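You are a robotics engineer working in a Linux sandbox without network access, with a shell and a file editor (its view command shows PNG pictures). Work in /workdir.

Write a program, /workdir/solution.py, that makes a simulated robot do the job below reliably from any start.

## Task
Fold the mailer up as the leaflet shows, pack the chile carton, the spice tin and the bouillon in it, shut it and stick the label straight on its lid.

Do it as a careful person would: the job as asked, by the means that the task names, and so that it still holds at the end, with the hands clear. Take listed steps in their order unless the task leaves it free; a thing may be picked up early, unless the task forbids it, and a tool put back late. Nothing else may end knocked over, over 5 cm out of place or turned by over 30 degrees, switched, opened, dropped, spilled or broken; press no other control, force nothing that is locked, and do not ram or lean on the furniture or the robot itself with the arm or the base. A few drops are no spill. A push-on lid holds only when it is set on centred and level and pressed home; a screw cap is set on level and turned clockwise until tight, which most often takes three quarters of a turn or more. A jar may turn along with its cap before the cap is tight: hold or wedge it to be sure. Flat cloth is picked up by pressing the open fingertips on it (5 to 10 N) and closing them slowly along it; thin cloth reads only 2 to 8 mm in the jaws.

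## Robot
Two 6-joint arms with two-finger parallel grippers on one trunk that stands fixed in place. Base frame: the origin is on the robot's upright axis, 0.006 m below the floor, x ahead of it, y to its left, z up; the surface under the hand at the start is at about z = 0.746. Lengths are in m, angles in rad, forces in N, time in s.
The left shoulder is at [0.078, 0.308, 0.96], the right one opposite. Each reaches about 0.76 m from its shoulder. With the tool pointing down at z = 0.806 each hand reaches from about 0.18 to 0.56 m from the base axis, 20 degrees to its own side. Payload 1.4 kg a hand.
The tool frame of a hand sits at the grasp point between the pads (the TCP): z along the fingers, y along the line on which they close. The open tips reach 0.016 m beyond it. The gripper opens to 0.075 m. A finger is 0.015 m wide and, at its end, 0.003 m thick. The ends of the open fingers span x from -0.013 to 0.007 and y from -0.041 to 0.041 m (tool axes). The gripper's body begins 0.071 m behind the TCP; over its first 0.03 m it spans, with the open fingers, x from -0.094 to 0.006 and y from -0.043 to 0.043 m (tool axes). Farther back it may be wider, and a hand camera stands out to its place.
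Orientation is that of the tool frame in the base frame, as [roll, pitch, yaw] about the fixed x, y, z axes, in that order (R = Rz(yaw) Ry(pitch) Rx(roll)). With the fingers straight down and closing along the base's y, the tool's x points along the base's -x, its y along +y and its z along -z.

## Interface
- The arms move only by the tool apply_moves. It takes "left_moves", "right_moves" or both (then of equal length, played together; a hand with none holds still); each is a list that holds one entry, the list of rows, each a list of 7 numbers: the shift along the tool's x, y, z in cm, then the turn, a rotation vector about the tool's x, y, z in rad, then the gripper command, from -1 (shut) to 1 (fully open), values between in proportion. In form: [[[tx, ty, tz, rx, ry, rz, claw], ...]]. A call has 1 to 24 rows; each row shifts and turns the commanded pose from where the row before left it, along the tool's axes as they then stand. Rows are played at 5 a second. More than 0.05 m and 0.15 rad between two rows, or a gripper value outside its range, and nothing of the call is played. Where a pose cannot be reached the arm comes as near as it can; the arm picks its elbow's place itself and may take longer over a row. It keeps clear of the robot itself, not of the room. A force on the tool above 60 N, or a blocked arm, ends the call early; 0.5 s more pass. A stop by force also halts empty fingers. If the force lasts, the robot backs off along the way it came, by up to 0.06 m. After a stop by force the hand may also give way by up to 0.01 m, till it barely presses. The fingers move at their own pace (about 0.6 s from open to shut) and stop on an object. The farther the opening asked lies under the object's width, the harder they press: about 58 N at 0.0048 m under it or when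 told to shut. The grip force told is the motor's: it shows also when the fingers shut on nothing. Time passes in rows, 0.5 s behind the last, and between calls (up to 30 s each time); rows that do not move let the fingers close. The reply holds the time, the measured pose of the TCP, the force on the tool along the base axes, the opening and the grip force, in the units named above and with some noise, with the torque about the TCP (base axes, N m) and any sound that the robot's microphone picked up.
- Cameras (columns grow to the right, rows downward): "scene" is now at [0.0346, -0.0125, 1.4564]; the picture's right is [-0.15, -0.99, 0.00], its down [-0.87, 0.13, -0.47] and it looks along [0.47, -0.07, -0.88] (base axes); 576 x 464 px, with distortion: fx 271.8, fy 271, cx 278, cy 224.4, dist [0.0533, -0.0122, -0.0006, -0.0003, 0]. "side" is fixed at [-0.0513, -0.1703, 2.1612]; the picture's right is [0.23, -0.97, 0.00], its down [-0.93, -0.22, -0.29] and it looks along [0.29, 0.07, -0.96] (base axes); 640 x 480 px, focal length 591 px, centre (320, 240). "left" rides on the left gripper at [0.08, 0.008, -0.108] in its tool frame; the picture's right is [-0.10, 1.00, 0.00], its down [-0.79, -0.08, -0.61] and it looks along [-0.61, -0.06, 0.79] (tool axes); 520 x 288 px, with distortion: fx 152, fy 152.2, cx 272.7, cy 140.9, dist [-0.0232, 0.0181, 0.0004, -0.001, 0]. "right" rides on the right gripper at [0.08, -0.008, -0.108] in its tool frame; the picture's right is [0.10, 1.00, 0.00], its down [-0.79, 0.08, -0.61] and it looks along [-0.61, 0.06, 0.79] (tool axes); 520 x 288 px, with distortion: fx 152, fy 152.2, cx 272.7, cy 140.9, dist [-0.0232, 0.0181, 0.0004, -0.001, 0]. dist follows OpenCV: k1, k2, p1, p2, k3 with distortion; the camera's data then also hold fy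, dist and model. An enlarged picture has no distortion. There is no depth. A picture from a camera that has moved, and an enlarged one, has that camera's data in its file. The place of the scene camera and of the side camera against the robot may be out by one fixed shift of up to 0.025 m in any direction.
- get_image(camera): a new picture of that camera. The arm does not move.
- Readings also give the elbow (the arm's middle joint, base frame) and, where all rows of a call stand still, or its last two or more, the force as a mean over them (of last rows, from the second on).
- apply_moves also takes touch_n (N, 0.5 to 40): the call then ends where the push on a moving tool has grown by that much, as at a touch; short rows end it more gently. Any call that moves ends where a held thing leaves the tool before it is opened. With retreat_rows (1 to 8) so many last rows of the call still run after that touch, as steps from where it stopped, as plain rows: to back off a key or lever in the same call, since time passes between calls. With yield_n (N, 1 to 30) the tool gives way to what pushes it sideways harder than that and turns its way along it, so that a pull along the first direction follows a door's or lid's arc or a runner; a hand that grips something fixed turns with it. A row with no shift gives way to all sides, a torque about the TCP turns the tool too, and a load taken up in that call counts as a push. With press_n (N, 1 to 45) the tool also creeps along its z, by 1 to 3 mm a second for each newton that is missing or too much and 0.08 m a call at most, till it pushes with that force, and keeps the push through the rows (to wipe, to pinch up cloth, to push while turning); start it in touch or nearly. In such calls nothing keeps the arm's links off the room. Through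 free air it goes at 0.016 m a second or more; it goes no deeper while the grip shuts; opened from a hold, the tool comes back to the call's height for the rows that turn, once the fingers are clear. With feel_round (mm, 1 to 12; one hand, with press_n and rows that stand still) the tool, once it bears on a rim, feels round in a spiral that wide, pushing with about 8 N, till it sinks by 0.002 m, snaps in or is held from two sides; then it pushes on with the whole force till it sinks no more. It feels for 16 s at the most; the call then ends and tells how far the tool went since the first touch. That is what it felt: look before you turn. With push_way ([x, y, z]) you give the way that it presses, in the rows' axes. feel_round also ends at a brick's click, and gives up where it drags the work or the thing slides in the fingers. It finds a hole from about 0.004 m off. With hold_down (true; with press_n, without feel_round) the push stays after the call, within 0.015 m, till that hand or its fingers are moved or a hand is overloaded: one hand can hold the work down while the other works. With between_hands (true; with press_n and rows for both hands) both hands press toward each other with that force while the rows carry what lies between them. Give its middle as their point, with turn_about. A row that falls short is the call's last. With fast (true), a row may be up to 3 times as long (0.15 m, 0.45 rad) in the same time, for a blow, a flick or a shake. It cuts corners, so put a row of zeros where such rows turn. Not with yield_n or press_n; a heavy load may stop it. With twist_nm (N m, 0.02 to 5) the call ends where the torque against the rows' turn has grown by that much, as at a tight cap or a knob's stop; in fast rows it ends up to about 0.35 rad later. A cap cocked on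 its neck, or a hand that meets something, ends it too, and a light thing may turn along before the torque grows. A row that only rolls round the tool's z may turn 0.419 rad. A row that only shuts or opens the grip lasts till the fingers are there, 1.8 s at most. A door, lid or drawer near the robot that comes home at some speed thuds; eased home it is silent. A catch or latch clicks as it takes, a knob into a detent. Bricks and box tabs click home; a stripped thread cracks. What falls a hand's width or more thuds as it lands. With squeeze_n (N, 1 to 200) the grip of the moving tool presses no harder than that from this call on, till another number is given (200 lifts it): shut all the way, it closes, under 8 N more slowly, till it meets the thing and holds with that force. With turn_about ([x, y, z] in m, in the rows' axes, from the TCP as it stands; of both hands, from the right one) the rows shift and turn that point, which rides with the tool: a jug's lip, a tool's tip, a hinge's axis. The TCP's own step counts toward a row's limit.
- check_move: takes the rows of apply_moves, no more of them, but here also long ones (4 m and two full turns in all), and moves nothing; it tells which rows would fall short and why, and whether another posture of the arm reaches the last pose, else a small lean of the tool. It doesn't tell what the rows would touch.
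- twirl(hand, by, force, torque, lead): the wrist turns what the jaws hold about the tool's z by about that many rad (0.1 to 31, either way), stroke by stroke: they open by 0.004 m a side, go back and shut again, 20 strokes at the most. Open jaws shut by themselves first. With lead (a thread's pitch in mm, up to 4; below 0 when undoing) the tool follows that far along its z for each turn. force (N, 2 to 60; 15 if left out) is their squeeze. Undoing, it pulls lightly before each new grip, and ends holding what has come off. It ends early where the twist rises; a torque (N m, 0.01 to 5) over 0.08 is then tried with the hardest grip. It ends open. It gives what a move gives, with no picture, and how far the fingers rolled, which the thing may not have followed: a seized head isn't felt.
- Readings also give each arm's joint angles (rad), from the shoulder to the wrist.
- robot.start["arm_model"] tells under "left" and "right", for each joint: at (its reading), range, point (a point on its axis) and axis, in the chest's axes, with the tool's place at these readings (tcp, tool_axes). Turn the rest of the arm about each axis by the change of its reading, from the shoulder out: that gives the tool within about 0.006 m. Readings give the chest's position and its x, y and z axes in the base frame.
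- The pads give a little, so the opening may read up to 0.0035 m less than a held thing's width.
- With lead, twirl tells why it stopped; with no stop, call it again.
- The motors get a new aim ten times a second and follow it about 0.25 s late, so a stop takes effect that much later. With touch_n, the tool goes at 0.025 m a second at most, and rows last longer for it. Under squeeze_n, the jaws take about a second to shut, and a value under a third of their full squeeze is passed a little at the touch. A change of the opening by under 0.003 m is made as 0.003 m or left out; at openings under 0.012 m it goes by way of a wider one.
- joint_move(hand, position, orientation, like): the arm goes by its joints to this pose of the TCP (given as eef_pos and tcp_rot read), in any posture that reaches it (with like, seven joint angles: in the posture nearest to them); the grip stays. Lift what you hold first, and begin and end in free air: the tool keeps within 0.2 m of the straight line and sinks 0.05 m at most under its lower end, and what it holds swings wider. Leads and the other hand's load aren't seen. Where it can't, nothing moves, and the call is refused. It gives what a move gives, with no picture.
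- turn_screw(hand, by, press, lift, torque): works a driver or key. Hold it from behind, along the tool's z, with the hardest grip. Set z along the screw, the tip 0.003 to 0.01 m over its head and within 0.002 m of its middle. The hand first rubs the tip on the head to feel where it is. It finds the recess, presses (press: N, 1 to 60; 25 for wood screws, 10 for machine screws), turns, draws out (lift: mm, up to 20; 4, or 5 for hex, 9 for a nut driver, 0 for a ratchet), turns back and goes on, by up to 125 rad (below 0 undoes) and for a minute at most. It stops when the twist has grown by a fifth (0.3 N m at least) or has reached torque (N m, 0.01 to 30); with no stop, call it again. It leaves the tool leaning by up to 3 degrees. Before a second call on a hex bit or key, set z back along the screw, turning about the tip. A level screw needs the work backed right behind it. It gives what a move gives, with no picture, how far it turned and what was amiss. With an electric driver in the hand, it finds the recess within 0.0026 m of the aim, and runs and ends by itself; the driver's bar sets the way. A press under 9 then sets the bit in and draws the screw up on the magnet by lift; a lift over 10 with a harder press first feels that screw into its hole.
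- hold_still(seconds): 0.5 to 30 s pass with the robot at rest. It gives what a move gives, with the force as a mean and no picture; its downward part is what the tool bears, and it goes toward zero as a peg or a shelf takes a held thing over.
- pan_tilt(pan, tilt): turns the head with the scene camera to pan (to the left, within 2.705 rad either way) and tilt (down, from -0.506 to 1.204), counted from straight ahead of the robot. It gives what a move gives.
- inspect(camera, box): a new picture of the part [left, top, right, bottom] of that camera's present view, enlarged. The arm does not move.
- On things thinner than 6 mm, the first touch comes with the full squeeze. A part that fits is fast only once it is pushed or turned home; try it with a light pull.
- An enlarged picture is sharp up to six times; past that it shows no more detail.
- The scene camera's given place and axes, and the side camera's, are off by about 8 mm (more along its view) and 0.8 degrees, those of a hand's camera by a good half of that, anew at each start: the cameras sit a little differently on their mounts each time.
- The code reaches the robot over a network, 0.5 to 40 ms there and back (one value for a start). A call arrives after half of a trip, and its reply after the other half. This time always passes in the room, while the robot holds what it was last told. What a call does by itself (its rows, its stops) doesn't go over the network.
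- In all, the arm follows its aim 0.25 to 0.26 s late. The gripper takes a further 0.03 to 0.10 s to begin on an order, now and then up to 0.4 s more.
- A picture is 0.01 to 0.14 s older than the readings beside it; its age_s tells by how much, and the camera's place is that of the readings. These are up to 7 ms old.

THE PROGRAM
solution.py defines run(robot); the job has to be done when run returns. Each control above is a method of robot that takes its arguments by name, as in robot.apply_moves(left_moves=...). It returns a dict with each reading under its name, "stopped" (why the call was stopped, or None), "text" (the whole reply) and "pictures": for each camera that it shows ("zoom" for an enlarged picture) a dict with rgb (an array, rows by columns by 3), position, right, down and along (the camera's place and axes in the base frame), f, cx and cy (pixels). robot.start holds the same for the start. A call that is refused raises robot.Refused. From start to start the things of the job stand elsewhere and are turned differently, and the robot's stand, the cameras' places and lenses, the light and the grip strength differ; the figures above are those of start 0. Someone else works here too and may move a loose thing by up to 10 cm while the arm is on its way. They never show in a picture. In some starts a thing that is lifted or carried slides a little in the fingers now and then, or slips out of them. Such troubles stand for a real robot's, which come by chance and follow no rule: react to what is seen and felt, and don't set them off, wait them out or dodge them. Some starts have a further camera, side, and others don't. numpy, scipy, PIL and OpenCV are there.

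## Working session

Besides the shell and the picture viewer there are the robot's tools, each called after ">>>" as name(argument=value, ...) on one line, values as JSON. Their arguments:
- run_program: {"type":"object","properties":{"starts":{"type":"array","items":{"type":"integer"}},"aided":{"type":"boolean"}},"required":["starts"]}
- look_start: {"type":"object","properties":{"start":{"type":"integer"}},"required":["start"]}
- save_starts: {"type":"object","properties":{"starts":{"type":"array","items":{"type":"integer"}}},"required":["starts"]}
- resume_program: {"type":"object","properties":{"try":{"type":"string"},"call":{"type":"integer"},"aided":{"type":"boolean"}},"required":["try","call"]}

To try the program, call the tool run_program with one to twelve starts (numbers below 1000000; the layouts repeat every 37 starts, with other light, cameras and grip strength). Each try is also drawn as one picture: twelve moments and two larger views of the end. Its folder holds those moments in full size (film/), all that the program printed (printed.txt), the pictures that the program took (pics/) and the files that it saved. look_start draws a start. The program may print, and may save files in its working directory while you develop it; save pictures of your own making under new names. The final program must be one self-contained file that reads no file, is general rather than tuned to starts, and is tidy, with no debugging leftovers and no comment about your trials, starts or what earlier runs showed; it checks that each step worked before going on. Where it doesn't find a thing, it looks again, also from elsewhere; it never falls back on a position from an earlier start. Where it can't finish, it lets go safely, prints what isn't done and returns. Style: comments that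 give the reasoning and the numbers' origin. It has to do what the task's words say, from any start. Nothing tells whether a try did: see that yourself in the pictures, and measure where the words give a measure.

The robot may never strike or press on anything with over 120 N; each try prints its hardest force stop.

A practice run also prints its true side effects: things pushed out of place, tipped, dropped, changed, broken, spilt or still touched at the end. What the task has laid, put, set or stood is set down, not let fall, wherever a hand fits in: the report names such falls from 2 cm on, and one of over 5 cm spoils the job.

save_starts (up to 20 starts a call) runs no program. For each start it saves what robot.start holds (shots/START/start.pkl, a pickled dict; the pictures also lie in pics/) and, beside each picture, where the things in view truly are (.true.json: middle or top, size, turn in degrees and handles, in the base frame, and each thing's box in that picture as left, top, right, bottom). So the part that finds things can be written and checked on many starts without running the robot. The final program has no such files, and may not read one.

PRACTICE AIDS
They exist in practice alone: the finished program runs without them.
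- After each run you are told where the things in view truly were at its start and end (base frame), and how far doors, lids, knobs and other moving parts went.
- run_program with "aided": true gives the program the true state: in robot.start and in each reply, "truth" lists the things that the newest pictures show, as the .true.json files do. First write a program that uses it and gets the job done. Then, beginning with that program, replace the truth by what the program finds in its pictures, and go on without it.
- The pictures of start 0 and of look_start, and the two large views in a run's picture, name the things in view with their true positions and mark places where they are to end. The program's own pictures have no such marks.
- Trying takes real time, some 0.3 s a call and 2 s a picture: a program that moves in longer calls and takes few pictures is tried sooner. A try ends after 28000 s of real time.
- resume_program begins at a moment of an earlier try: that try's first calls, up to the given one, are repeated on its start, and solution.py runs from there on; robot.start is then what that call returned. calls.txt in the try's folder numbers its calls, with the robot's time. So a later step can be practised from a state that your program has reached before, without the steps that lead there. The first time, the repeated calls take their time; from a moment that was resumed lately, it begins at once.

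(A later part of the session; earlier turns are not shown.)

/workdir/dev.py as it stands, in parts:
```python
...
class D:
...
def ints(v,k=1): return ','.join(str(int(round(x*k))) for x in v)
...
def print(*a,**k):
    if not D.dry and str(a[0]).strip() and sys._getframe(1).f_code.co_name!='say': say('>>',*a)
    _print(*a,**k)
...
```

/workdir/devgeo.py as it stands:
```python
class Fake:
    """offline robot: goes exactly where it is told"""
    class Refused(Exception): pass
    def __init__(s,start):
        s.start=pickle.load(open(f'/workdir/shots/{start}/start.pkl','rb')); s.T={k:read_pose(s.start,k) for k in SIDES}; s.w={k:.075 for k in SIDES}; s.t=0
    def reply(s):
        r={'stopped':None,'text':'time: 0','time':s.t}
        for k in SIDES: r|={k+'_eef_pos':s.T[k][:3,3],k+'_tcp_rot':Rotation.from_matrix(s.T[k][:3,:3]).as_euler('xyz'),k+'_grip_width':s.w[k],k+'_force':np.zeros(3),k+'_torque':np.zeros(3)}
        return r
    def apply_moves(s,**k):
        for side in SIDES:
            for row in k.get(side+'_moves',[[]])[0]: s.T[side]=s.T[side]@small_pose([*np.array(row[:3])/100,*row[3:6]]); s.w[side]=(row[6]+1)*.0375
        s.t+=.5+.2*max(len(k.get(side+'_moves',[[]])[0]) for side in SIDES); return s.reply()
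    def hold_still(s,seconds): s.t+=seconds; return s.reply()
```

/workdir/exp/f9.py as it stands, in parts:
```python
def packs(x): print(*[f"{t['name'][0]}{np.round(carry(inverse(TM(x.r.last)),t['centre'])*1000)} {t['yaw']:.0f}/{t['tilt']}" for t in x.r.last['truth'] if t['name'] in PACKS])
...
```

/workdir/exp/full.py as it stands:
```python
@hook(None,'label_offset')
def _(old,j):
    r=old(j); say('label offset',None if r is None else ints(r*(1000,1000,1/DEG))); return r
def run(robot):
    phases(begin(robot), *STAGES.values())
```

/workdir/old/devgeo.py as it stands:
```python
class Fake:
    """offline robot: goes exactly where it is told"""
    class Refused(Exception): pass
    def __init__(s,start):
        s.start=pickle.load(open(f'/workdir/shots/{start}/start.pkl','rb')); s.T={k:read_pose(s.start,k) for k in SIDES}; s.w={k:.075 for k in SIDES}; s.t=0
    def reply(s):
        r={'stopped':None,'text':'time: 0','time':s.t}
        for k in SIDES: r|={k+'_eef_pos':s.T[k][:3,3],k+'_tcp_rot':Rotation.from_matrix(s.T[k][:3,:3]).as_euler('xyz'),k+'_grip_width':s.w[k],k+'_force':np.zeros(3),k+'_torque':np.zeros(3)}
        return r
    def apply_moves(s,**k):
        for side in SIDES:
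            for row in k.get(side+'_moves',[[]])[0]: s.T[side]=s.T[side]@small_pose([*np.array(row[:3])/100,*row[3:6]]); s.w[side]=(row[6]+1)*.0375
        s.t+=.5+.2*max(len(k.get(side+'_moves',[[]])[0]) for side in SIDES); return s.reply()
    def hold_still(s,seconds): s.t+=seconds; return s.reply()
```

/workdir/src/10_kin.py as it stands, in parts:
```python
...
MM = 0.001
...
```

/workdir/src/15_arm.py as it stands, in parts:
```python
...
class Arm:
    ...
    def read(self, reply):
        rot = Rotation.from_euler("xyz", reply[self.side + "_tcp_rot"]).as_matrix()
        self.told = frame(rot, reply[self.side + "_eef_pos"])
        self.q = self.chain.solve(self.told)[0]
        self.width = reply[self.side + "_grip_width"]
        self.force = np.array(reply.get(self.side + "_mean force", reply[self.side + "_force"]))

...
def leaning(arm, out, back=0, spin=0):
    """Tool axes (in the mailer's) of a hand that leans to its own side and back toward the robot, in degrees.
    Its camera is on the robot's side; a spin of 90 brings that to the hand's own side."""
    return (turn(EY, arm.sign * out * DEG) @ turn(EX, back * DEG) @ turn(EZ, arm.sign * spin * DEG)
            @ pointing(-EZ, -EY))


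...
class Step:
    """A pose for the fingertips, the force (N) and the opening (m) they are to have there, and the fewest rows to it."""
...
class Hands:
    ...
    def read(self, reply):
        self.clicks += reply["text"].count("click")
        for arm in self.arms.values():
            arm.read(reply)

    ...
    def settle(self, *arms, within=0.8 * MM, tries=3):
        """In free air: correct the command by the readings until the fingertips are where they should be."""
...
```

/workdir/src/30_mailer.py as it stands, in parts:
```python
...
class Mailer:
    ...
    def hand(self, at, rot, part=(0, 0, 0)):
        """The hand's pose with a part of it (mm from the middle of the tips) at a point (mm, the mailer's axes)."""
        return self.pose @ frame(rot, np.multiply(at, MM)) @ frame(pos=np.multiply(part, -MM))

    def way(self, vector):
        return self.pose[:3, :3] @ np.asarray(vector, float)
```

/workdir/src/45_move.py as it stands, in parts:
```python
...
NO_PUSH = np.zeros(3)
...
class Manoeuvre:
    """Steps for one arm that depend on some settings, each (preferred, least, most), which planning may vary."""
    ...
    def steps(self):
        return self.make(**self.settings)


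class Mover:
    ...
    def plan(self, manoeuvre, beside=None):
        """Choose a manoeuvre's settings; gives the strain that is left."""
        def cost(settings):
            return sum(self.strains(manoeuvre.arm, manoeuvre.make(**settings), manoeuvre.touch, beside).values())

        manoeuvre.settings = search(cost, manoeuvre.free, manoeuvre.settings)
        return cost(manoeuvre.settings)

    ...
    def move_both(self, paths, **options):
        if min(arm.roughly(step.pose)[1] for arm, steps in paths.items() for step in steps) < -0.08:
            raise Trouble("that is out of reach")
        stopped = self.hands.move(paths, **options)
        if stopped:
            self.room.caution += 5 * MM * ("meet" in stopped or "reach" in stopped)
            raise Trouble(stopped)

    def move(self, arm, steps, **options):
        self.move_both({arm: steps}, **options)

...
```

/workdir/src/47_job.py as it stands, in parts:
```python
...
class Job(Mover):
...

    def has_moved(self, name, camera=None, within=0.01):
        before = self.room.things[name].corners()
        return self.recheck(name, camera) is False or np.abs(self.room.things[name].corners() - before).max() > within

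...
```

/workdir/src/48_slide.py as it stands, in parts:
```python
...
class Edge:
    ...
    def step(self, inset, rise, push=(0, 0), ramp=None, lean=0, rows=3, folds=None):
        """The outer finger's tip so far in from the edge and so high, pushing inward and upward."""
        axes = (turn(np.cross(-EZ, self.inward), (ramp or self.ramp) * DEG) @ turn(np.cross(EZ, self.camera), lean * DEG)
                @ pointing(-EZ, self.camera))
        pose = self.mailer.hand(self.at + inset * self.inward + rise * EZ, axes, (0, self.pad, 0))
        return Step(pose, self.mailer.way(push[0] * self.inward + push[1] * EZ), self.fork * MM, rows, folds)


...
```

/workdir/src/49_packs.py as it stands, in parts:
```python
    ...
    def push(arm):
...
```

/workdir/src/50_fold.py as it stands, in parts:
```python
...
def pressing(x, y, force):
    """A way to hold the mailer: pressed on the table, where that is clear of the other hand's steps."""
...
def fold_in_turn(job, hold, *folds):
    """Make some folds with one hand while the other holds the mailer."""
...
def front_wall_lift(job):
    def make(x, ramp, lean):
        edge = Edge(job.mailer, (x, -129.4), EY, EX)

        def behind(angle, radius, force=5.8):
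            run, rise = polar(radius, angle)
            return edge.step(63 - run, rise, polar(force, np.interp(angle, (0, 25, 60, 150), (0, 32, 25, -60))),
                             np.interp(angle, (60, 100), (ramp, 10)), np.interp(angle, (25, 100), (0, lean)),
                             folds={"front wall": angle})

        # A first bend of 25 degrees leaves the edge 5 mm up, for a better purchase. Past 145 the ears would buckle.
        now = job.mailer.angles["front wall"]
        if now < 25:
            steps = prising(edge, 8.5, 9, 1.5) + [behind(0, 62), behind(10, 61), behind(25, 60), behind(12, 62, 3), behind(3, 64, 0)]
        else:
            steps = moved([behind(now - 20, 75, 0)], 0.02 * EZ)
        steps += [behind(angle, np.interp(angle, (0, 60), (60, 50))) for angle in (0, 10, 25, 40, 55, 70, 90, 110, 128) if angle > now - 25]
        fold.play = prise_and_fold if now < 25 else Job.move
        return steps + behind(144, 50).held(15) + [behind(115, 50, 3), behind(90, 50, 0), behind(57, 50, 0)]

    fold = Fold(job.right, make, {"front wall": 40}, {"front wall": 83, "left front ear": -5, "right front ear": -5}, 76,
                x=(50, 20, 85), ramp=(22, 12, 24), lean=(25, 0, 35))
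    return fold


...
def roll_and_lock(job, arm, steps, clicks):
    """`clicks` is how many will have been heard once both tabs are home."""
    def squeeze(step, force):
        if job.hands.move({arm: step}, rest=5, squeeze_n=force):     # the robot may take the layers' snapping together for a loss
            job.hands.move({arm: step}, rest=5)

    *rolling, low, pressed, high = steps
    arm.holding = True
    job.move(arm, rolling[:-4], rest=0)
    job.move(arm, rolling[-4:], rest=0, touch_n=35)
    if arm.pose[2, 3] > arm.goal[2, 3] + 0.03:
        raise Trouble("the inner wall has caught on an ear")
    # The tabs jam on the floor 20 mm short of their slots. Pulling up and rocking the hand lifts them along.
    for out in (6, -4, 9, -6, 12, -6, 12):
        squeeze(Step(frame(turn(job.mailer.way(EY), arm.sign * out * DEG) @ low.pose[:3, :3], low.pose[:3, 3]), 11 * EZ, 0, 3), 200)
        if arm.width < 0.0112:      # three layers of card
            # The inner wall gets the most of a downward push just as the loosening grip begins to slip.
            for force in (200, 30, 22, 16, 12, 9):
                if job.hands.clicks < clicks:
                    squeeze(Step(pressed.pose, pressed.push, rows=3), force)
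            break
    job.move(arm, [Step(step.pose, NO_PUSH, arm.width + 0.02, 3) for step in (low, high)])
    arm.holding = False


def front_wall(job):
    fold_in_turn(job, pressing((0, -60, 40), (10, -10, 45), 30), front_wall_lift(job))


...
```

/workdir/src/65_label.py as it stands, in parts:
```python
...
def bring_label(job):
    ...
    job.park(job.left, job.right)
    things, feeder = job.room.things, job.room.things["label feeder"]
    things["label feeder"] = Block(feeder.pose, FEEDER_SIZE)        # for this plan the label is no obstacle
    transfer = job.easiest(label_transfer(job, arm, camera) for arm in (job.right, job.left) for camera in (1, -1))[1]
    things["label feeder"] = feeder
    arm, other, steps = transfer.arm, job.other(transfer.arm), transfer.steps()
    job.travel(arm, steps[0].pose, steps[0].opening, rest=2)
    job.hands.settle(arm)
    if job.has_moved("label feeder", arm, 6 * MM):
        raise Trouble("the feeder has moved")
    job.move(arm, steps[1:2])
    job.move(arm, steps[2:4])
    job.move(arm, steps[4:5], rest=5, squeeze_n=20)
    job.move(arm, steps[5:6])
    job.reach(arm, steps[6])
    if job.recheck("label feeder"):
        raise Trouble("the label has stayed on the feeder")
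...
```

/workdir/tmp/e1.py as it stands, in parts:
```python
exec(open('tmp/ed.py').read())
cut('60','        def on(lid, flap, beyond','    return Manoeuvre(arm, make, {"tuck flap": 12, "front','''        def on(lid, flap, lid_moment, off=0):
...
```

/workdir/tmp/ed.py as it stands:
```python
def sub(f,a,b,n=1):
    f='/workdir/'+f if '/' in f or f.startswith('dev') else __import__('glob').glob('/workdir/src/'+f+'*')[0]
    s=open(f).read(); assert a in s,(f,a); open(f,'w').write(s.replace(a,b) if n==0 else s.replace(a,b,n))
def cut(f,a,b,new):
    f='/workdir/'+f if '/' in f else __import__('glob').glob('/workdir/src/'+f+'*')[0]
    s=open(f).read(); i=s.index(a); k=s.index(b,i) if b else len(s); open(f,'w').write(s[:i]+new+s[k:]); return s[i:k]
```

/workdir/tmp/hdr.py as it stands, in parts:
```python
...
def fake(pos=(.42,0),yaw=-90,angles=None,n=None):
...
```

View /workdir/tmp/m.png

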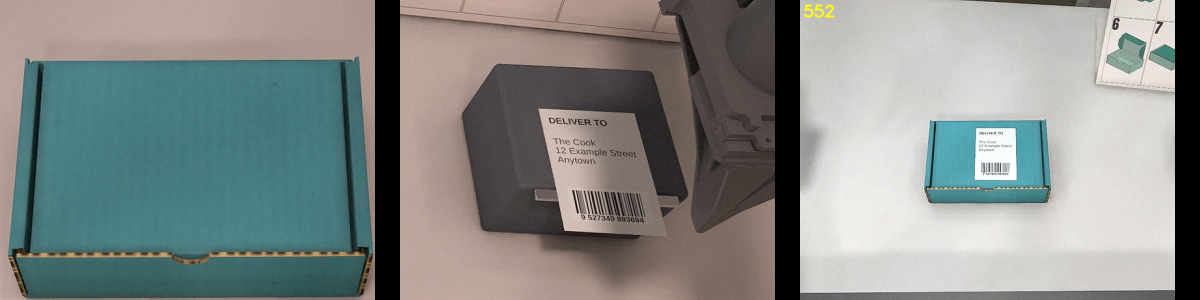

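```bash
cd /workdir && python3 - <<'E'
exec(open('tmp/ed.py').read())
sub('65','arm, 6 * MM)','arm)')
sub('47','def has_moved(self, name, camera=None, within=0.01):','def has_moved(self, name, camera=None):')
sub('47','.max() > within','.max() > 0.01')
sub('50','''    job.move(arm, [Step(step.pose, NO_PUSH, arm.width + 0.02, 3) for step in (low, high)])''','''    job.move(arm, [Step(low.pose, NO_PUSH, rows=5), *(Step(step.pose, opening=arm.width + 0.02, rows=3) for step in (low, high))])''')
E
grep -n "has_moved" src/*.py; W=130 ./lq 3 115 | grep -v "recheck\|^place" | head -70; cat src/48_slide.py
```

```text
src/47_job.py:38:    def has_moved(self, name, camera=None):
src/49_packs.py:29:    if job.has_moved(name, arm):
src/65_label.py:72:    if job.has_moved("label feeder", arm):
== getting_ready call 115 t129 cpu11
128 picked_up l-222,143,7 e0,-2,-1 f0,0,1 |
129 picked_up l-222,143,7 e0,-2,-2 f0,-1,1 w47.9/12 |
130 picked_up l-222,143,32 e-2,-5,-9 f0,0,-2 w47.9/12 |
132 set_aside l-517,123,6 e0,-4,0 f0,0,2 w47.9/12 |
133 set_aside l-517,123,91 e-2,2,-4 f0,0,-2 |
140 slide_blank l-222,14,2 e-2,-5,1 f-1,0,6 r130,80,2 e2,-3,1 f1,0,6 |
141 slide_blank l-219,15,11 e3,-4,-3 f-4,-1,-2 w34.0/2 r127,79,11 e1,1,0 f4,1,-2 | MAI266,-160,743/-105/0 Lo1.4 Rbe7
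143 slide_blank l-410,49,11 e4,-1,-1 f-2,-5,0 r-104,221,11 e-4,-1,3 f6,-3,1 w72.4/2 | MAI425,1,743/-87/0
144 slide_blank l-421,43,44 e1,1,-3 f0,0,-2 r-93,227,44 e-1,-2,-5 f0,1,-1 | Lo-0.0 Rbe1.3
145 insist l-230,13,74 e2,1,-2 f0,0,0 |
147 insist r139,82,74 e0,-1,-4 f-1,0,-1 |
151 hold l-28,10,3 e1,-4,0 f-1,0,3 | MAI425,-1,743/-87/0
152 hold l-28,10,3 e-2,-13,-14 f1,5,29 |
155 prise_and_fold r50,-113,2 e3,5,3 f1,-9,4 w34.6/3 |
156 prise_and_fold r53,-108,14 e-17,52,24 f0,-2,-2 | MAI427,1,743/-85/0
157 prise_and_fold r50,-113,3 e1,7,2 f2,-7,2 w34.6/2 |
158 prise_and_fold r50,-105,33 e-14,30,18 f-1,0,-2 |
164 prise_and_fold r50,-78,50 e2,1,-2 f-1,1,0 |
166 insist l-29,10,33 e3,1,0 f0,1,0 | MAI427,0,743/-85/0
168 look 0.98 -0.7,-1.7/0.0 F1+4
174 hold l-28,10,3 e2,-2,0 f-1,-1,2 | MAI426,-1,743/-85/0
175 hold l-28,10,3 e-2,-13,-15 f1,4,29 |
178 prise_and_fold r50,-113,2 e3,5,3 f2,-8,4 w34.6/3 |
179 prise_and_fold r53,-107,14 e-19,54,27 f0,-1,-1 | MAI429,1,743/-83/0
180 prise_and_fold r50,-113,3 e2,9,2 f2,-7,3 w34.6/2 |
181 prise_and_fold r50,-105,33 e-15,32,22 f-1,0,-1 |
187 prise_and_fold r50,-78,50 e1,0,-1 f-1,2,-1 |
189 insist l-29,11,33 e4,1,1 f1,1,0 | MAI429,0,743/-83/0
191 look 0.98 -0.9,-1.7/0.3 F0+4
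198 look 0.98 -0.8,-1.8/0.3
199 slide_blank l-222,-12,2 e-2,-5,1 f-2,-1,7 r222,-12,2 e3,0,1 f1,0,4 |
200 slide_blank l-218,-12,11 e3,-3,-2 f-4,1,-2 w33.8/2 r218,-12,11 e0,-1,-3 f4,0,-2 w34.4/2 | MAI429,-3,743/-82/0 Lo2.4 Ro1.5
201 slide_blank l-223,0,11 e3,-2,-1 f-4,-3,1 w33.8/2 r211,-38,11 e0,0,-2 f4,2,-1 w34.4/2 | MAI423,2,743/-88/0 Lt1.9 Li1.6
202 slide_blank l-235,1,44 e2,0,-2 f1,0,-1 r223,-39,44 e0,0,-2 f-1,0,-1 | MAI422,2,743/-87/0 Lo0.2 Ro0.0
203 insist r230,-12,74 e1,2,-1 f0,0,-1 |
205 insist l-230,-12,74 e2,1,-1 f1,0,-1 |
207 look 0.98 -0.3,-1.7/0.1
209 hold l-27,10,3 e2,-2,0 f-2,0,3 | MAI422,1,743/-87/0
210 hold l-27,10,3 e-1,-12,-14 f1,4,29 |
211 look 0.98 -0.0,-1.6/0.0
213 prise_and_fold r50,-113,2 e3,6,4 f2,-10,5 w34.7/3 |
214 prise_and_fold r53,-107,14 e3,5,-2 f1,-8,-3 w34.7/4 | MAI425,2,743/-85/0 F5
215 prise_and_fold r50,-113,3 e0,9,2 f2,-8,3 w34.6/2 | F0.3
216 prise_and_fold r50,-105,33 e-14,29,16 f0,-1,-2 |
222 prise_and_fold r50,-78,50 e0,1,-2 f0,1,1 | MAI424,2,743/-85/0
224 insist l-29,10,33 e3,2,-1 f0,-1,-1 |
226 look 0.98 -0.4,-1.6/0.1 F0+4
232 hold l-27,10,3 e1,-2,0 f-1,0,3 | MAI424,1,743/-85/0
233 hold l-27,10,3 e-3,-12,-14 f1,5,28 | MAI423,1,743/-85/0
236 prise_and_fold r50,-113,2 e3,6,4 f3,-10,5 w34.7/3 |
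237 prise_and_fold r53,-107,14 e-18,52,21 f-1,0,-2 | MAI427,3,743/-83/0 Lt0.8
238 prise_and_fold r50,-113,3 e1,9,2 f3,-6,3 w34.4/2 |
239 prise_and_fold r50,-105,33 e-13,31,19 f0,-1,-1 |
245 prise_and_fold r50,-78,50 e-1,2,-1 f-1,1,0 | MAI426,3,743/-83/0
247 insist l-28,11,33 e2,1,1 f0,0,-2 | MAI425,2,743/-83/0
249 look 0.98 F0+4
FAIL Trouble('could not fold the front wall') phases:2603 front_wall:2162 fold_in_turn:1881 insist:1341
# ------------------------------------------- bringing the blank within reach

class Edge:
    """A place on a free edge of the flat blank. `inward` is square to the edge, `camera` runs along it.
    The hand is open by `fork` mm and leans outward by `ramp` degrees, so that only its outer finger touches."""

    def __init__(self, mailer, at, inward, camera, fork=34, ramp=12):
        self.mailer, self.at, self.inward, self.camera = mailer, np.append(at, 0), unit(inward), unit(camera)
        self.fork, self.ramp = fork, ramp
        self.pad = -np.sign(np.cross(-EZ, self.camera) @ self.inward) * fork / 2      # the outer finger's tool y

    def step(self, inset, rise, push=(0, 0), ramp=None, lean=0, rows=3, folds=None):
        """The outer finger's tip so far in from the edge and so high, pushing inward and upward."""
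        axes = (turn(np.cross(-EZ, self.inward), (ramp or self.ramp) * DEG) @ turn(np.cross(EZ, self.camera), lean * DEG)
                @ pointing(-EZ, self.camera))
        pose = self.mailer.hand(self.at + inset * self.inward + rise * EZ, axes, (0, self.pad, 0))
        return Step(pose, self.mailer.way(push[0] * self.inward + push[1] * EZ), self.fork * MM, rows, folds)


# Places on the outline (mm) that face each other: across the blank, and along it.
ACROSS = [(234.7, -12), (234.7, 12), (162.5, -86), (162.5, 86), (146, 205)]
OPPOSITES = [((-a[0], a[1]), b) for a in ACROSS for b in ACROSS if abs(a[1] - b[1]) < 100] + [
    ((side * a, low), (side * b, high)) for side in (-1, 1)
    for a, low, b, high in ((50, -129.4, 50, 316.9), (130, -125.3, 130, 125.3), (85, -129.4, 130, 125.3), (205, -61.9, 205, 61.9))]
BLANK_MIDDLE = frame(pos=(0, 0.065, 0))


def slide_path(start, end, bulge):
    """Poses for the blank, 25 mm or 6 degrees apart: it turns about its middle, which goes along a bow."""
    a, b = place_of(start @ BLANK_MIDDLE), place_of(end @ BLANK_MIDDLE)
    change = np.append((b - a)[:2], wrap(b[2] - a[2]))
    count = int(max((np.linalg.norm(change[:2]) + np.linalg.norm(bulge)) / 0.025, abs(change[2]) / 0.1)) + 2
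    return [on_table(*(a + t * change + 4 * t * (1 - t) * np.append(bulge, 0)), start[2, 3]) @ inverse(BLANK_MIDDLE)
            for t in np.linspace(0, 1, count)]


def slide_grip(job, path, ignored=()):
    """The way to take the blank that can follow a path farthest: for each arm, an Edge at each pose that it gets to; or None."""
    def follow(arm, at, opposite, camera, fork, ramp):
        inward, edges = np.append(np.subtract(opposite, at), 0), []
        for pose in path:
            edge = Edge(Mailer(pose), at, inward, camera * np.cross(EZ, inward), fork, ramp)
            step = edge.step(-5, 0)
            if arm.roughly(step.pose)[1] < 0.09 or sum((job.strains(arm, [step]) | dict.fromkeys(["arm", *ignored], 0)).values()) > 4:
                break
            edges.append(edge)
        return edges

        apart = [job.strains(job.left, [a.step(12, 0)], beside=[b.step(12, 0)])["arm"] < 4 for a, b in zip(left, right)]
        count = (apart + [False]).index(False)
        return {job.left: left[:count], job.right: right[:count]}

    best, most = None, 1.2
    for places in OPPOSITES + [pair[::-1] for pair in OPPOSITES]:
        worth = 1 - 1.5 * np.abs(unit(np.subtract(*places))).min()     # a slanting pair may slip
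        lefts, rights = ([follow(arm, *ends, camera, *hand) for hand in ((34, 12), (72, 6), (22, 24)) for camera in (1, -1)]
                         for arm, ends in ((job.left, places), (job.right, places[::-1])))
        for left, right in product(lefts, rights):
            if worth * min(len(left), len(right)) > most and worth * len((grip := together(left, right))[job.left]) > most:
                best, most = grip, worth * len(grip[job.left])
    return best


def slide_blank(job, grip):
    """Fingertips on its face only slip. So each hand lays one against an edge, lifts that a little and so draws it along."""
    if grip is None:
        raise Trouble("no two opposite edges are within reach")
    light, firsts = (4, 0.5), {arm: edges[0] for arm, edges in grip.items()}
    for arm, edge in firsts.items():
        job.reach(arm, edge.step(-8, 30))
    job.look_if_still()
    job.move_both({arm: [edge.step(-5, 8), edge.step(-3.5, -2, (0, -2))] for arm, edge in firsts.items()})
    felt = {arm: np.clip((arm.pose - arm.goal)[2, 3] / MM - 2, -3, 2) for arm in grip}
    job.move_both({arm: [edge.step(0, felt[arm] - 2, (5.5, -2)), edge.step(0, felt[arm] - 1, (5.5, -1)), edge.step(0, felt[arm], light, rows=2),
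                          edge.step(0, 7, light, rows=5)] for arm, edge in firsts.items()})
    if any((arm.pose - arm.goal)[:3, 3] @ unit(arm.push) > 0.013 for arm in grip):
        raise Trouble("a finger has slipped off the edge")
    job.move_both({arm: [edge.step(0, 7, light, rows=1) for edge in edges[1:]] for arm, edges in grip.items()}, pace=0.01)
    job.move_both({arm: [last.step(0, 2, (2, 0)), last.step(-5, 3), last.step(-12, 40)] for arm, (*_, last) in grip.items()}, rest=0)
    job.mailer.pose = grip[job.left][-1].mailer.pose
```

```bash
cd /workdir && cat > tmp/t2.py <<'E'
exec(open('/workdir/tmp/hdr.py').read())
D.quiet=True
def say(*a,**k): pass
for pos,yaw in (((.41,0),-88),((.45,.1),-80),((.44,-.12),-90)):
  j=fake(pos,yaw)
  for xp in (-25,25,50):
    f=front_wall_lift(j); f.free['x']=(xp,xp-.1,xp+.1); c=j.plan(f); st=f.steps(); out=[]
    for beside in (st[:16],st):
      for off in (0,25,50):
        def make(y,out,back,spin):
            on=j.mailer.hand((xp-off,y,3),leaning(j.left,out,back,spin)); return [Step(on,opening=0),Step(on,j.mailer.way((0,-4,-30)))]
        m=Manoeuvre(j.left,make,y=(10,-10,28),out=(30,0,55),back=(15,-15,45),spin=(0,-90,130)); out.append(f'{j.plan(m,beside):.0f}({ints(m.settings.values())})')
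      out.append('|')
    print(pos,xp,f'{c:.0f}',*out)
E
python3 tmp/t2.py
```

```text
(0.41, 0) -25 0 0(14,30,-15,38) 0(16,52,-9,0) 0(10,52,8,0) | 0(24,46,-12,22) 0(24,41,-3,22) 0(10,52,8,0) |
(0.41, 0) 25 0 0(10,46,-14,22) 0(10,41,-9,22) 0(10,41,9,22) | 0(28,44,-15,11) 0(28,49,-9,0) 0(18,41,-9,0) |
(0.41, 0) 50 0 0(10,45,-15,22) 0(10,41,-9,22) 0(10,41,9,22) | 0(28,43,-15,22) 0(27,41,-15,0) 0(20,41,-9,0) |
(0.45, 0.1) -25 0 0(20,30,-15,33) 0(10,52,-9,0) 0(10,52,9,0) | 0(24,44,-15,16) 0(10,52,-9,0) 0(10,52,9,0) |
(0.45, 0.1) 25 0 0(16,49,-9,20) 0(14,52,-9,0) 0(10,52,8,0) | 0(26,44,-15,12) 0(14,46,-15,0) 0(12,41,-9,0) |
(0.45, 0.1) 50 0 0(14,49,-7,25) 0(16,52,-9,0) 0(10,52,8,0) | 3(25,52,-15,11) 0(28,41,-15,0) 0(15,41,-9,0) |
(0.44, -0.12) -25 0 0(27,27,-9,-77) 0(24,52,-9,0) 0(10,41,9,22) | 6(23,55,-9,26) 0(20,44,-3,22) 0(10,41,9,22) |
(0.44, -0.12) 25 0 0(17,27,-3,-66) 0(13,46,8,28) 0(10,41,9,22) | 16(28,55,-7,25) 5(16,49,-9,15) 0(15,36,-3,22) |
(0.44, -0.12) 50 0 0(26,30,0,-66) 0(24,41,6,33) 0(10,41,6,22) | 16(28,55,-3,16) 13(23,54,-7,3) 3(28,41,-3,11) |
```

```bash
cd /workdir && python3 - <<'E'
exec(open('tmp/ed.py').read())
sub('50','x=(50, 20, 85), ramp','x=(26, 24, 40), ramp')
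sub('50','''    fold_in_turn(job, pressing((0, -60, 40), (10, -10, 45), 30)''','''    # The hold is in line with the push, or that would turn the blank.
    fold_in_turn(job, pressing((20, 0, 30), (10, -10, 28), 30)''')
E
W=150 ./lq 1 100 150 | grep "slide_blank\|>>" | head -20; cat src/49_place.py src/49_packs.py
```

```text
126 slide_blank l-130,86,2 e3,0,3 f0,5,9 r150,86,2 e5,-2,2 f2,1,7 | MAI351,22,745/-116/0
127 slide_blank l-127,86,11 e27,-4,0 f0,0,-1 r146,86,11 e-24,12,9 f0,1,-2 | MAI357,33,745/-114/0 Rbe1.3
>> While trying to bring the mailer within reach: a finger has slipped off the edge.
136 slide_blank l-149,86,2 e1,2,5 f-2,2,7 r149,86,2 e5,-3,2 f1,1,6 |
137 slide_blank l-146,86,11 e31,3,8 f0,3,-1 r146,86,11 e-25,10,10 f0,1,-2 | MAI367,48,745/-112/0
>> While trying to bring the mailer within reach: a finger has slipped off the edge.
146 slide_blank l-222,12,2 e-1,1,1 f-1,0,6 r202,12,2 e4,-3,1 f1,1,8 |
147 slide_blank l-218,12,11 e5,0,-3 f-4,0,-2 w33.8/2 r199,12,11 e0,-2,2 f4,0,-2 w72.4/2 | MAI367,45,745/-112/0 Lo1.5 Ro2.5 Rt1.1
149 slide_blank l-191,-33,11 e5,-1,0 f-1,-4,1 w33.8/2 r187,143,11 e-1,-1,2 f5,-1,0 | MAI407,17,745/-86/0 Lt1.1 Ri1.1
150 slide_blank l-202,-38,44 e1,2,-2 f0,-1,-3 r198,148,44 e-2,-1,0 f-1,0,-1 | MAI407,18,745/-87/0 Lo-0.0 Ro-0.0
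# ----------------------------------------------------- making room for the work

PANEL_MARKS = {name: np.vstack([PANEL_DOTS[name][::2], *(np.linspace(a, b, int(np.linalg.norm(b - a) / 0.02) + 1, endpoint=False)
                                                         for a, b in zip(panel[3], np.roll(panel[3], 1, axis=0)))])
               for name, panel in PANELS.items()}
# Where fingers come down beside the blank to raise a wall.
LANDINGS = {"front wall": grid_mm((20, 50, 80), (-150,)), "back wall": grid_mm((-180, -215, -250), (175, 205, 235)),
            "left outer wall": grid_mm((-265,), (-20, 10, 40)), "right outer wall": grid_mm((265,), (-20, 10, 40))}


def footprint(mailer):
    return np.vstack([carry(mailer.folded()[name], marks) for name, marks in PANEL_MARKS.items()]) * (1, 1, 0)


def work_area(mailer):
    """The table that has to be bare, in the mailer's frame."""
    return np.vstack([footprint(mailer), *(spots for name, spots in LANDINGS.items() if mailer.angles[name] < 70)])


def gap_to(thing, points):
    """From a thing to the nearest of some points on the table."""
    return min(thing.distance(points + up * EZ).min() for up in (5 * MM, 0.07))


def awkwardness(job, pose, area):
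    """Both arms can do all their folds with the lid pointing away from the robot and the floor about 0.41 m ahead.
    The feeder and the leaflet must stay where they are; a pack in the way only costs time."""
    x, y, yaw = place_of(pose)
    total = ((x - 0.412) / 0.022) ** 2 + (y / 0.075) ** 2 + (wrap(yaw / DEG + 88, 360) / 6) ** 2
    for name, thing in job.room.things.items():
        gap = gap_to(thing, carry(pose, area))
        total += 0.8 * (gap < 0.025) if name in PACKS else np.interp(gap, (-0.05, 0.012, 0.03, 0.09), (500, 10, 2, 0))
    return total


def choose_work_place(job, area):
    return min((on_table(x, y, yaw * DEG, job.mailer.pose[2, 3]) for x in np.arange(0.38, 0.435, 0.01)
                for y in np.arange(-0.15, 0.25, 0.015) for yaw in (-94, -88, -82, -76)), key=lambda pose: awkwardness(job, pose, area))


def clear_paths(job):
    """Ways to the work place, the clearest first."""
    def cost(path):
        points = np.vstack([carry(pose, marks) for pose in path[1:]])
        return len(path) + sum(shortfall(thing.distance(points), 20) * (0.05 if name in PACKS else 3) for name, thing in job.room.things.items())

    marks = footprint(job.mailer) + 5 * MM * EZ
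    return sorted((slide_path(job.mailer.pose, job.work_place, bulge) for bulge in grid_mm(*[(-100, -50, 0, 50, 100)] * 2)[:, :2]), key=cost)


def can_follow(job, path):
    while len(path) > 1 and (grip := slide_grip(job, path, ignored=PACKS)):
        path = path[len(grip[job.left]) - 1:]
    return len(path) == 1


def on_front_wall(mailer, arm, x, lean, radius=40, angle=None):
    """The pose of a hand that has the front wall between its fingers."""
    wall = mailer.pose @ mailer.folded(angle and {"front wall": angle})["front wall"]
    rot = turn(EZ, arm.sign * lean * DEG) @ pointing(EY, arm.sign * EX)
    return wall @ frame(rot, np.array([arm.sign * x, -66.5 - radius, 0]) * MM)


def drag(job, path):
    """Once the front wall is up, it is the mailer's handle."""
    def dragging(arm):
        def make(x, lean):
            def at(pose, radius=38):
                return on_front_wall(Mailer(pose, job.mailer.angles), arm, x, lean, radius)

            return [Step(at(path[0], 85), opening=0.03), Step(at(path[0])), *(Step(at(pose), opening=0) for pose in path[::-2][::-1]),
                    Step(at(path[-1]), opening=0.03, rows=5), Step(at(path[-1], 85))]

        return Manoeuvre(arm, make, {"front wall": 50}, x=(15, 0, 60), lean=(15, 0, 38))

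    manoeuvre = job.easiest(dragging(arm) for arm in (job.left, job.right))[1]
    arm, (above, on, *steps) = manoeuvre.arm, manoeuvre.steps()
    job.reach(arm, above)
    job.look_if_still()
    job.move(arm, [on], rest=0)
    job.grip(arm, 35)
    job.move(arm, steps, pace=0.012)
    arm.holding, job.mailer.pose = False, path[-1]


def making_room(job):
    """See where the things are now, bring the mailer to a good place, and move the packs out of the way."""
    def bring():
        flat, paths = job.mailer.angles["front wall"] < 60, clear_paths(job)
        path = next((path for path in paths[:15] if flat and can_follow(job, path)), paths[0])
        clear(np.vstack([carry(pose, footprint(job.mailer)) for pose in path[1:]] + [carry(job.work_place, area)]))
        if flat:
            slide_blank(job, slide_grip(job, path))
        else:
            drag(job, path)

    def clear(points):
        def is_clear(name):
            job.update(name)
            return gap_to(job.room.things[name], points) > 0.008

        for name in PACKS:
            if name in job.room.things and gap_to(job.room.things[name], points) < 0.008:
                insist(job, f"move the {name} out of the way", lambda: is_clear(name), lambda: set_aside(job, name, points), tries=5)

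    for name in sorted(job.room.things.keys() - {"leaflet"}):
        job.update(name)
    area = work_area(job.mailer)
    job.work_place = choose_work_place(job, area)
    insist(job, "bring the mailer within reach", lambda: awkwardness(job, job.mailer.pose, area) < awkwardness(job, job.work_place, area) + 1.7,
           bring, tries=8)
    clear(carry(job.mailer.pose, area))


# -------------------------------------------------------- handling the packs

def pack_grip(pack, back, skew=0):
    """The hand's pose in a pack's frame: it leans back along the pack, with the fingertips 8 mm over the table."""
    return frame(turn(EZ, skew * DEG) @ turn(EY, back * DEG) @ pointing(-EZ, EX), (0, 0, max(8 * MM - pack.half[2], pack.half[2] - 0.02)))


def pack_pick(job, name, back, skew):
    """The easiest way to pick up a pack, with the fingers up to `skew` degrees askew: its strain and the manoeuvre."""
    pack = job.room.things[name]

    def pick(arm, end):
        def make(back, skew):
            at = pack.pose @ pack_grip(pack, back, end + skew)
            return [Step(shifted(at, 0.045 * EZ), opening=0.075), Step(at, rows=4), Step(shifted(at, 0.025 * EZ), rows=3)]

        return Manoeuvre(arm, make, {name: 40}, back=back, skew=(0, -skew, skew))

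    return job.easiest(pick(arm, end) for arm in (job.left, job.right) for end in (0, 180))


@contextmanager
def picked_up(job, name, pick):
    """Take a pack, and give the hand's pose against it. After trouble on the way it is put back, if it is still held."""
    arm, pack = pick.arm, job.room.things[name]
    above, at, lifted = pick.steps()
    job.travel(arm, above.pose, above.opening, rest=2)
    job.hands.settle(arm, within=1.5 * MM)
    if job.has_moved(name, arm):
        raise Trouble(f"the {name} has moved")
    job.move(arm, [at])
    job.grip(arm, 9)
    if abs(arm.width - 2 * pack.half[1]) > 0.008:
        raise Trouble(f"the fingers have missed the {name}")
    del job.room.things[name]
    try:
        job.move(arm, [lifted])
        arm.load = carry(inverse(at.pose) @ pack.pose, np.sign(BALL) * (pack.half + 6 * MM))
        yield pack_grip(pack, **pick.settings)
    except Trouble:
        job.hands.move({arm: Step(arm.goal, rows=5)})
        if arm.claw == -1 and arm.width > 0.035 and arm.pose[2, 3] > at.pose[2, 3] + 0.01:
            job.travel(arm, above.pose)
            job.move(arm, [at])
        raise
    finally:
        arm.load = NO_LOAD


def bare_table(job, arm):
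    """A test for points: do all lie on bare table? That is as pale as it is round the mailer; the floor is darker."""
    def test(points):
        return np.any([view.sample(view.project(points)[None], light) > 0.8 for view, light in seen], axis=0).all()

    seen = []
    for view in (job.eyes.view(), job.eyes.view(arm)):
        light = soft(view.rgb.min(-1)) * view.open
        around = view.sample(view.project(carry(job.mailer.pose, EDGE_POINTS + 0.03 * EDGE_NORMALS))[None], light)
        seen.append((view, light / max(np.percentile(around, 80), 0.75)))
    return test


def is_handy(job, arm, name, pose):
    return sum(job.strains(arm, [Step(shifted(pose, 0.045 * EZ), opening=0.075), Step(pose)], {name: 200}).values()) < 4


def free_spots(job, name, arm, keep_out):
    """Poses on the table for a pack from which an arm can pack it, the nearest first."""
    pack, is_bare = job.room.things[name], bare_table(job, arm)
    others = np.vstack([keep_out, *(carry(thing.pose, np.sign(BALL) * (thing.half + 0.02))
                                    for other, thing in job.room.things.items() if other != name)]) * (1, 1, 0)
    places = [(*(arm.chain.points[0, :2] + polar(reach, heading)), (heading + 180 + askew) * DEG)
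              for heading, reach, askew in product(range(-60, 61, 5), np.arange(0.28, 0.57, 0.02), (0, -30, 30))]
    for place in sorted(places, key=lambda place: np.linalg.norm(place[:2] - pack.pose[:2, 3])):
        spot = Block(on_table(*place, job.room.table + pack.half[2]), 2 * pack.half)
        if (spot.distance(others + spot.pose[2, 3] * EZ).min() > 0.022 and is_bare(carry(spot.pose, CUBE[::2] * pack.half))
                and is_handy(job, arm, name, spot.pose @ pack_grip(pack, 29))):
            yield spot.pose


def shove(job, name):
    """Push a pack that no hand can take toward the middle of a hand's reach, with the shut fingers."""
    pack = job.room.things[name]

    def push(arm):
        radial = (pack.pose[:3, 3] - arm.chain.points[0]) * (1, 1, 0)
        wanted = 0.38 * unit(unit(radial) + 0.5 * EX) - radial
        # Pushed square on the middle of a side, it goes straight.
        way, half = max(((sign * pack.pose[:3, i], pack.half[i]) for i in (0, 1) for sign in (1, -1)), key=lambda side: side[0] @ wanted)

        def make(out, back, spin):
            rot, behind = turn(EZ, -np.pi / 2) @ leaning(arm, out, back, spin), pack.pose[:3, 3] - half * way + (0.009 - pack.half[2]) * EZ
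            return [Step(frame(rot, behind + along * way + up * EZ), None, 0, rows) for along, up, rows in (
                (-0.03, 0.04, 1), (-0.03, 0, 4), (0.06, 0, 12), (0.04, 0.04, 3))]

        return Manoeuvre(arm, make, {name: 200}, out=(0, -60, 60), back=(0, -50, 62), spin=(0, -120, 120))

    job.perform(job.easiest(push(arm) for arm in (job.left, job.right))[1])


def set_aside(job, name, keep_out):
    """Move a pack to where it is clear of some points and handy for packing; or at least toward that."""
    pack = job.room.things[name]
    strain, pick = pack_pick(job, name, (15, -30, 45), 18)
    if strain > 12:
        return shove(job, name)
    arm, grip = pick.arm, pack_grip(pack, **pick.settings)
    ways = (spot @ frame(turn(EZ, end)) @ grip for spot in free_spots(job, name, arm, keep_out) for end in (0, np.pi))
    down = next((pose for pose in ways if is_handy(job, arm, name, pose)), None)
    if down is None:
        raise Trouble(f"there is no free place for the {name}")
    with picked_up(job, name, pick):
        job.travel(arm, shifted(down, 0.025 * EZ))
        job.move(arm, [Step(shifted(down, -MM * EZ), rows=5)])
    job.room.things[name] = Block(down @ inverse(grip), 2 * pack.half)
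    job.withdraw(arm)


# Where each pack is to lie (mm along the mailer's x): side by side, a fingertip apart, and 10 mm clear of where
# the lid's wings come down.
PACK_PLACES = {"chile carton": -53, "spice tin": 2, "bouillon": 56}


def pack_lowering(job, arm, name, size, grip):
    def make(lean):
        def at(x, z):
            """The fingers are thick at the height of the rim: beside a wall they lean away from it."""
            tilt = -np.sign(x) * lean * DEG
            middle = (x * MM, 3 * MM, z * MM + (CARD + size[2] + size[1] * abs(tilt)) / 2)
            return job.mailer.pose @ frame(turn(EY, tilt) @ turn(EZ, -np.pi / 2), middle) @ grip

        x = PACK_PLACES[name]
        aside = 9 * (abs(x) < 20)
        return [Step(at(0.5 * x + aside, 80)), Step(at(0.9 * x + aside, 30)), Step(at(x + aside, 3), rows=3),
                Step(at(x, -1), rows=3), Step(at(x, -1), opening=size[1] + 0.005, rows=3),
                Step(at(0.9 * x, 24), rows=3), Step(at(0.5 * x, 90))]

    return Manoeuvre(arm, make, dict.fromkeys(PACKS, 60), lean=(0, 0, 16))


def put_in(job, name):
    # The hand leans back, or the fingers' slanting edge would meet the open lid.
    strain, pick = pack_pick(job, name, (29, 26, 46), 6)
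    if strain > 12:
        return set_aside(job, name, around(job.mailer.corners(), 0.04))
    arm, size = pick.arm, 2 * job.room.things[name].half
    with picked_up(job, name, pick) as grip:
        job.travel(arm, job.steps_for(pack_lowering(job, arm, name, size, grip))[0].pose, rest=2)
        job.look()
        # It may have slid between the fingers on the way.
        match, held = fit_pack(job.eyes.view(arm), name, Block(arm.pose @ inverse(grip), size), free=(0, 4))
        if match > 0.7:
            grip = shifted(grip, -(grip @ inverse(arm.pose) @ held)[0, 3] * EX)
        steps = job.steps_for(pack_lowering(job, arm, name, size, grip))
        job.move(arm, steps[:2])
        job.hands.settle(arm, within=1.5 * MM)
        job.move(arm, steps[2:4])
    job.move(arm, steps[4:5])
    arm.holding, job.room.things[name] = False, Block(steps[3].pose @ inverse(grip), size)
    job.room.things[name].pose[:3, :3] = turn(EZ, place_of(job.mailer.pose)[2] - np.pi / 2)
    job.move(arm, steps[5:], rest=0)


def is_packed(job, name):
    """Whether a pack lies on the floor, clear of the lid's wings and of its tuck flap."""
    job.find(name)
    x, y, _ = carry(inverse(job.mailer.pose), job.room.things[name].corners()).T / MM
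    return np.abs(x).max() < 88 and -62 < y.min() and y.max() < 68 and abs(x.mean() - PACK_PLACES[name]) < 15


def packing(job):
    making_room(job)
    for name in PACKS:
        insist(job, f"pack the {name}", lambda: is_packed(job, name), lambda: put_in(job, name), tries=7)
    job.hiding = [carry(inverse(job.mailer.pose), job.room.things.pop(name).corners(3 * MM)) for name in PACKS]
```

```bash
cd /workdir && python3 - <<'E'
exec(open('tmp/ed.py').read())
sub('48','''    job.move_both({arm: [edge.step(-5, 8), edge.step(-3.5, -2, (0, -2))] for arm, edge in firsts.items()})
''','''    job.move_both({arm: edge.step(-5, 7) for arm, edge in firsts.items()})
    job.hands.settle(*grip)
    job.move_both({arm: [edge.step(-4.5, -2, (0, -2))] for arm, edge in firsts.items()})
'''.replace("{arm: edge.step(-5, 7) for","{arm: [edge.step(-5, 7)] for"))
E
./mk exp/full.py
```

```text
(no output)
```

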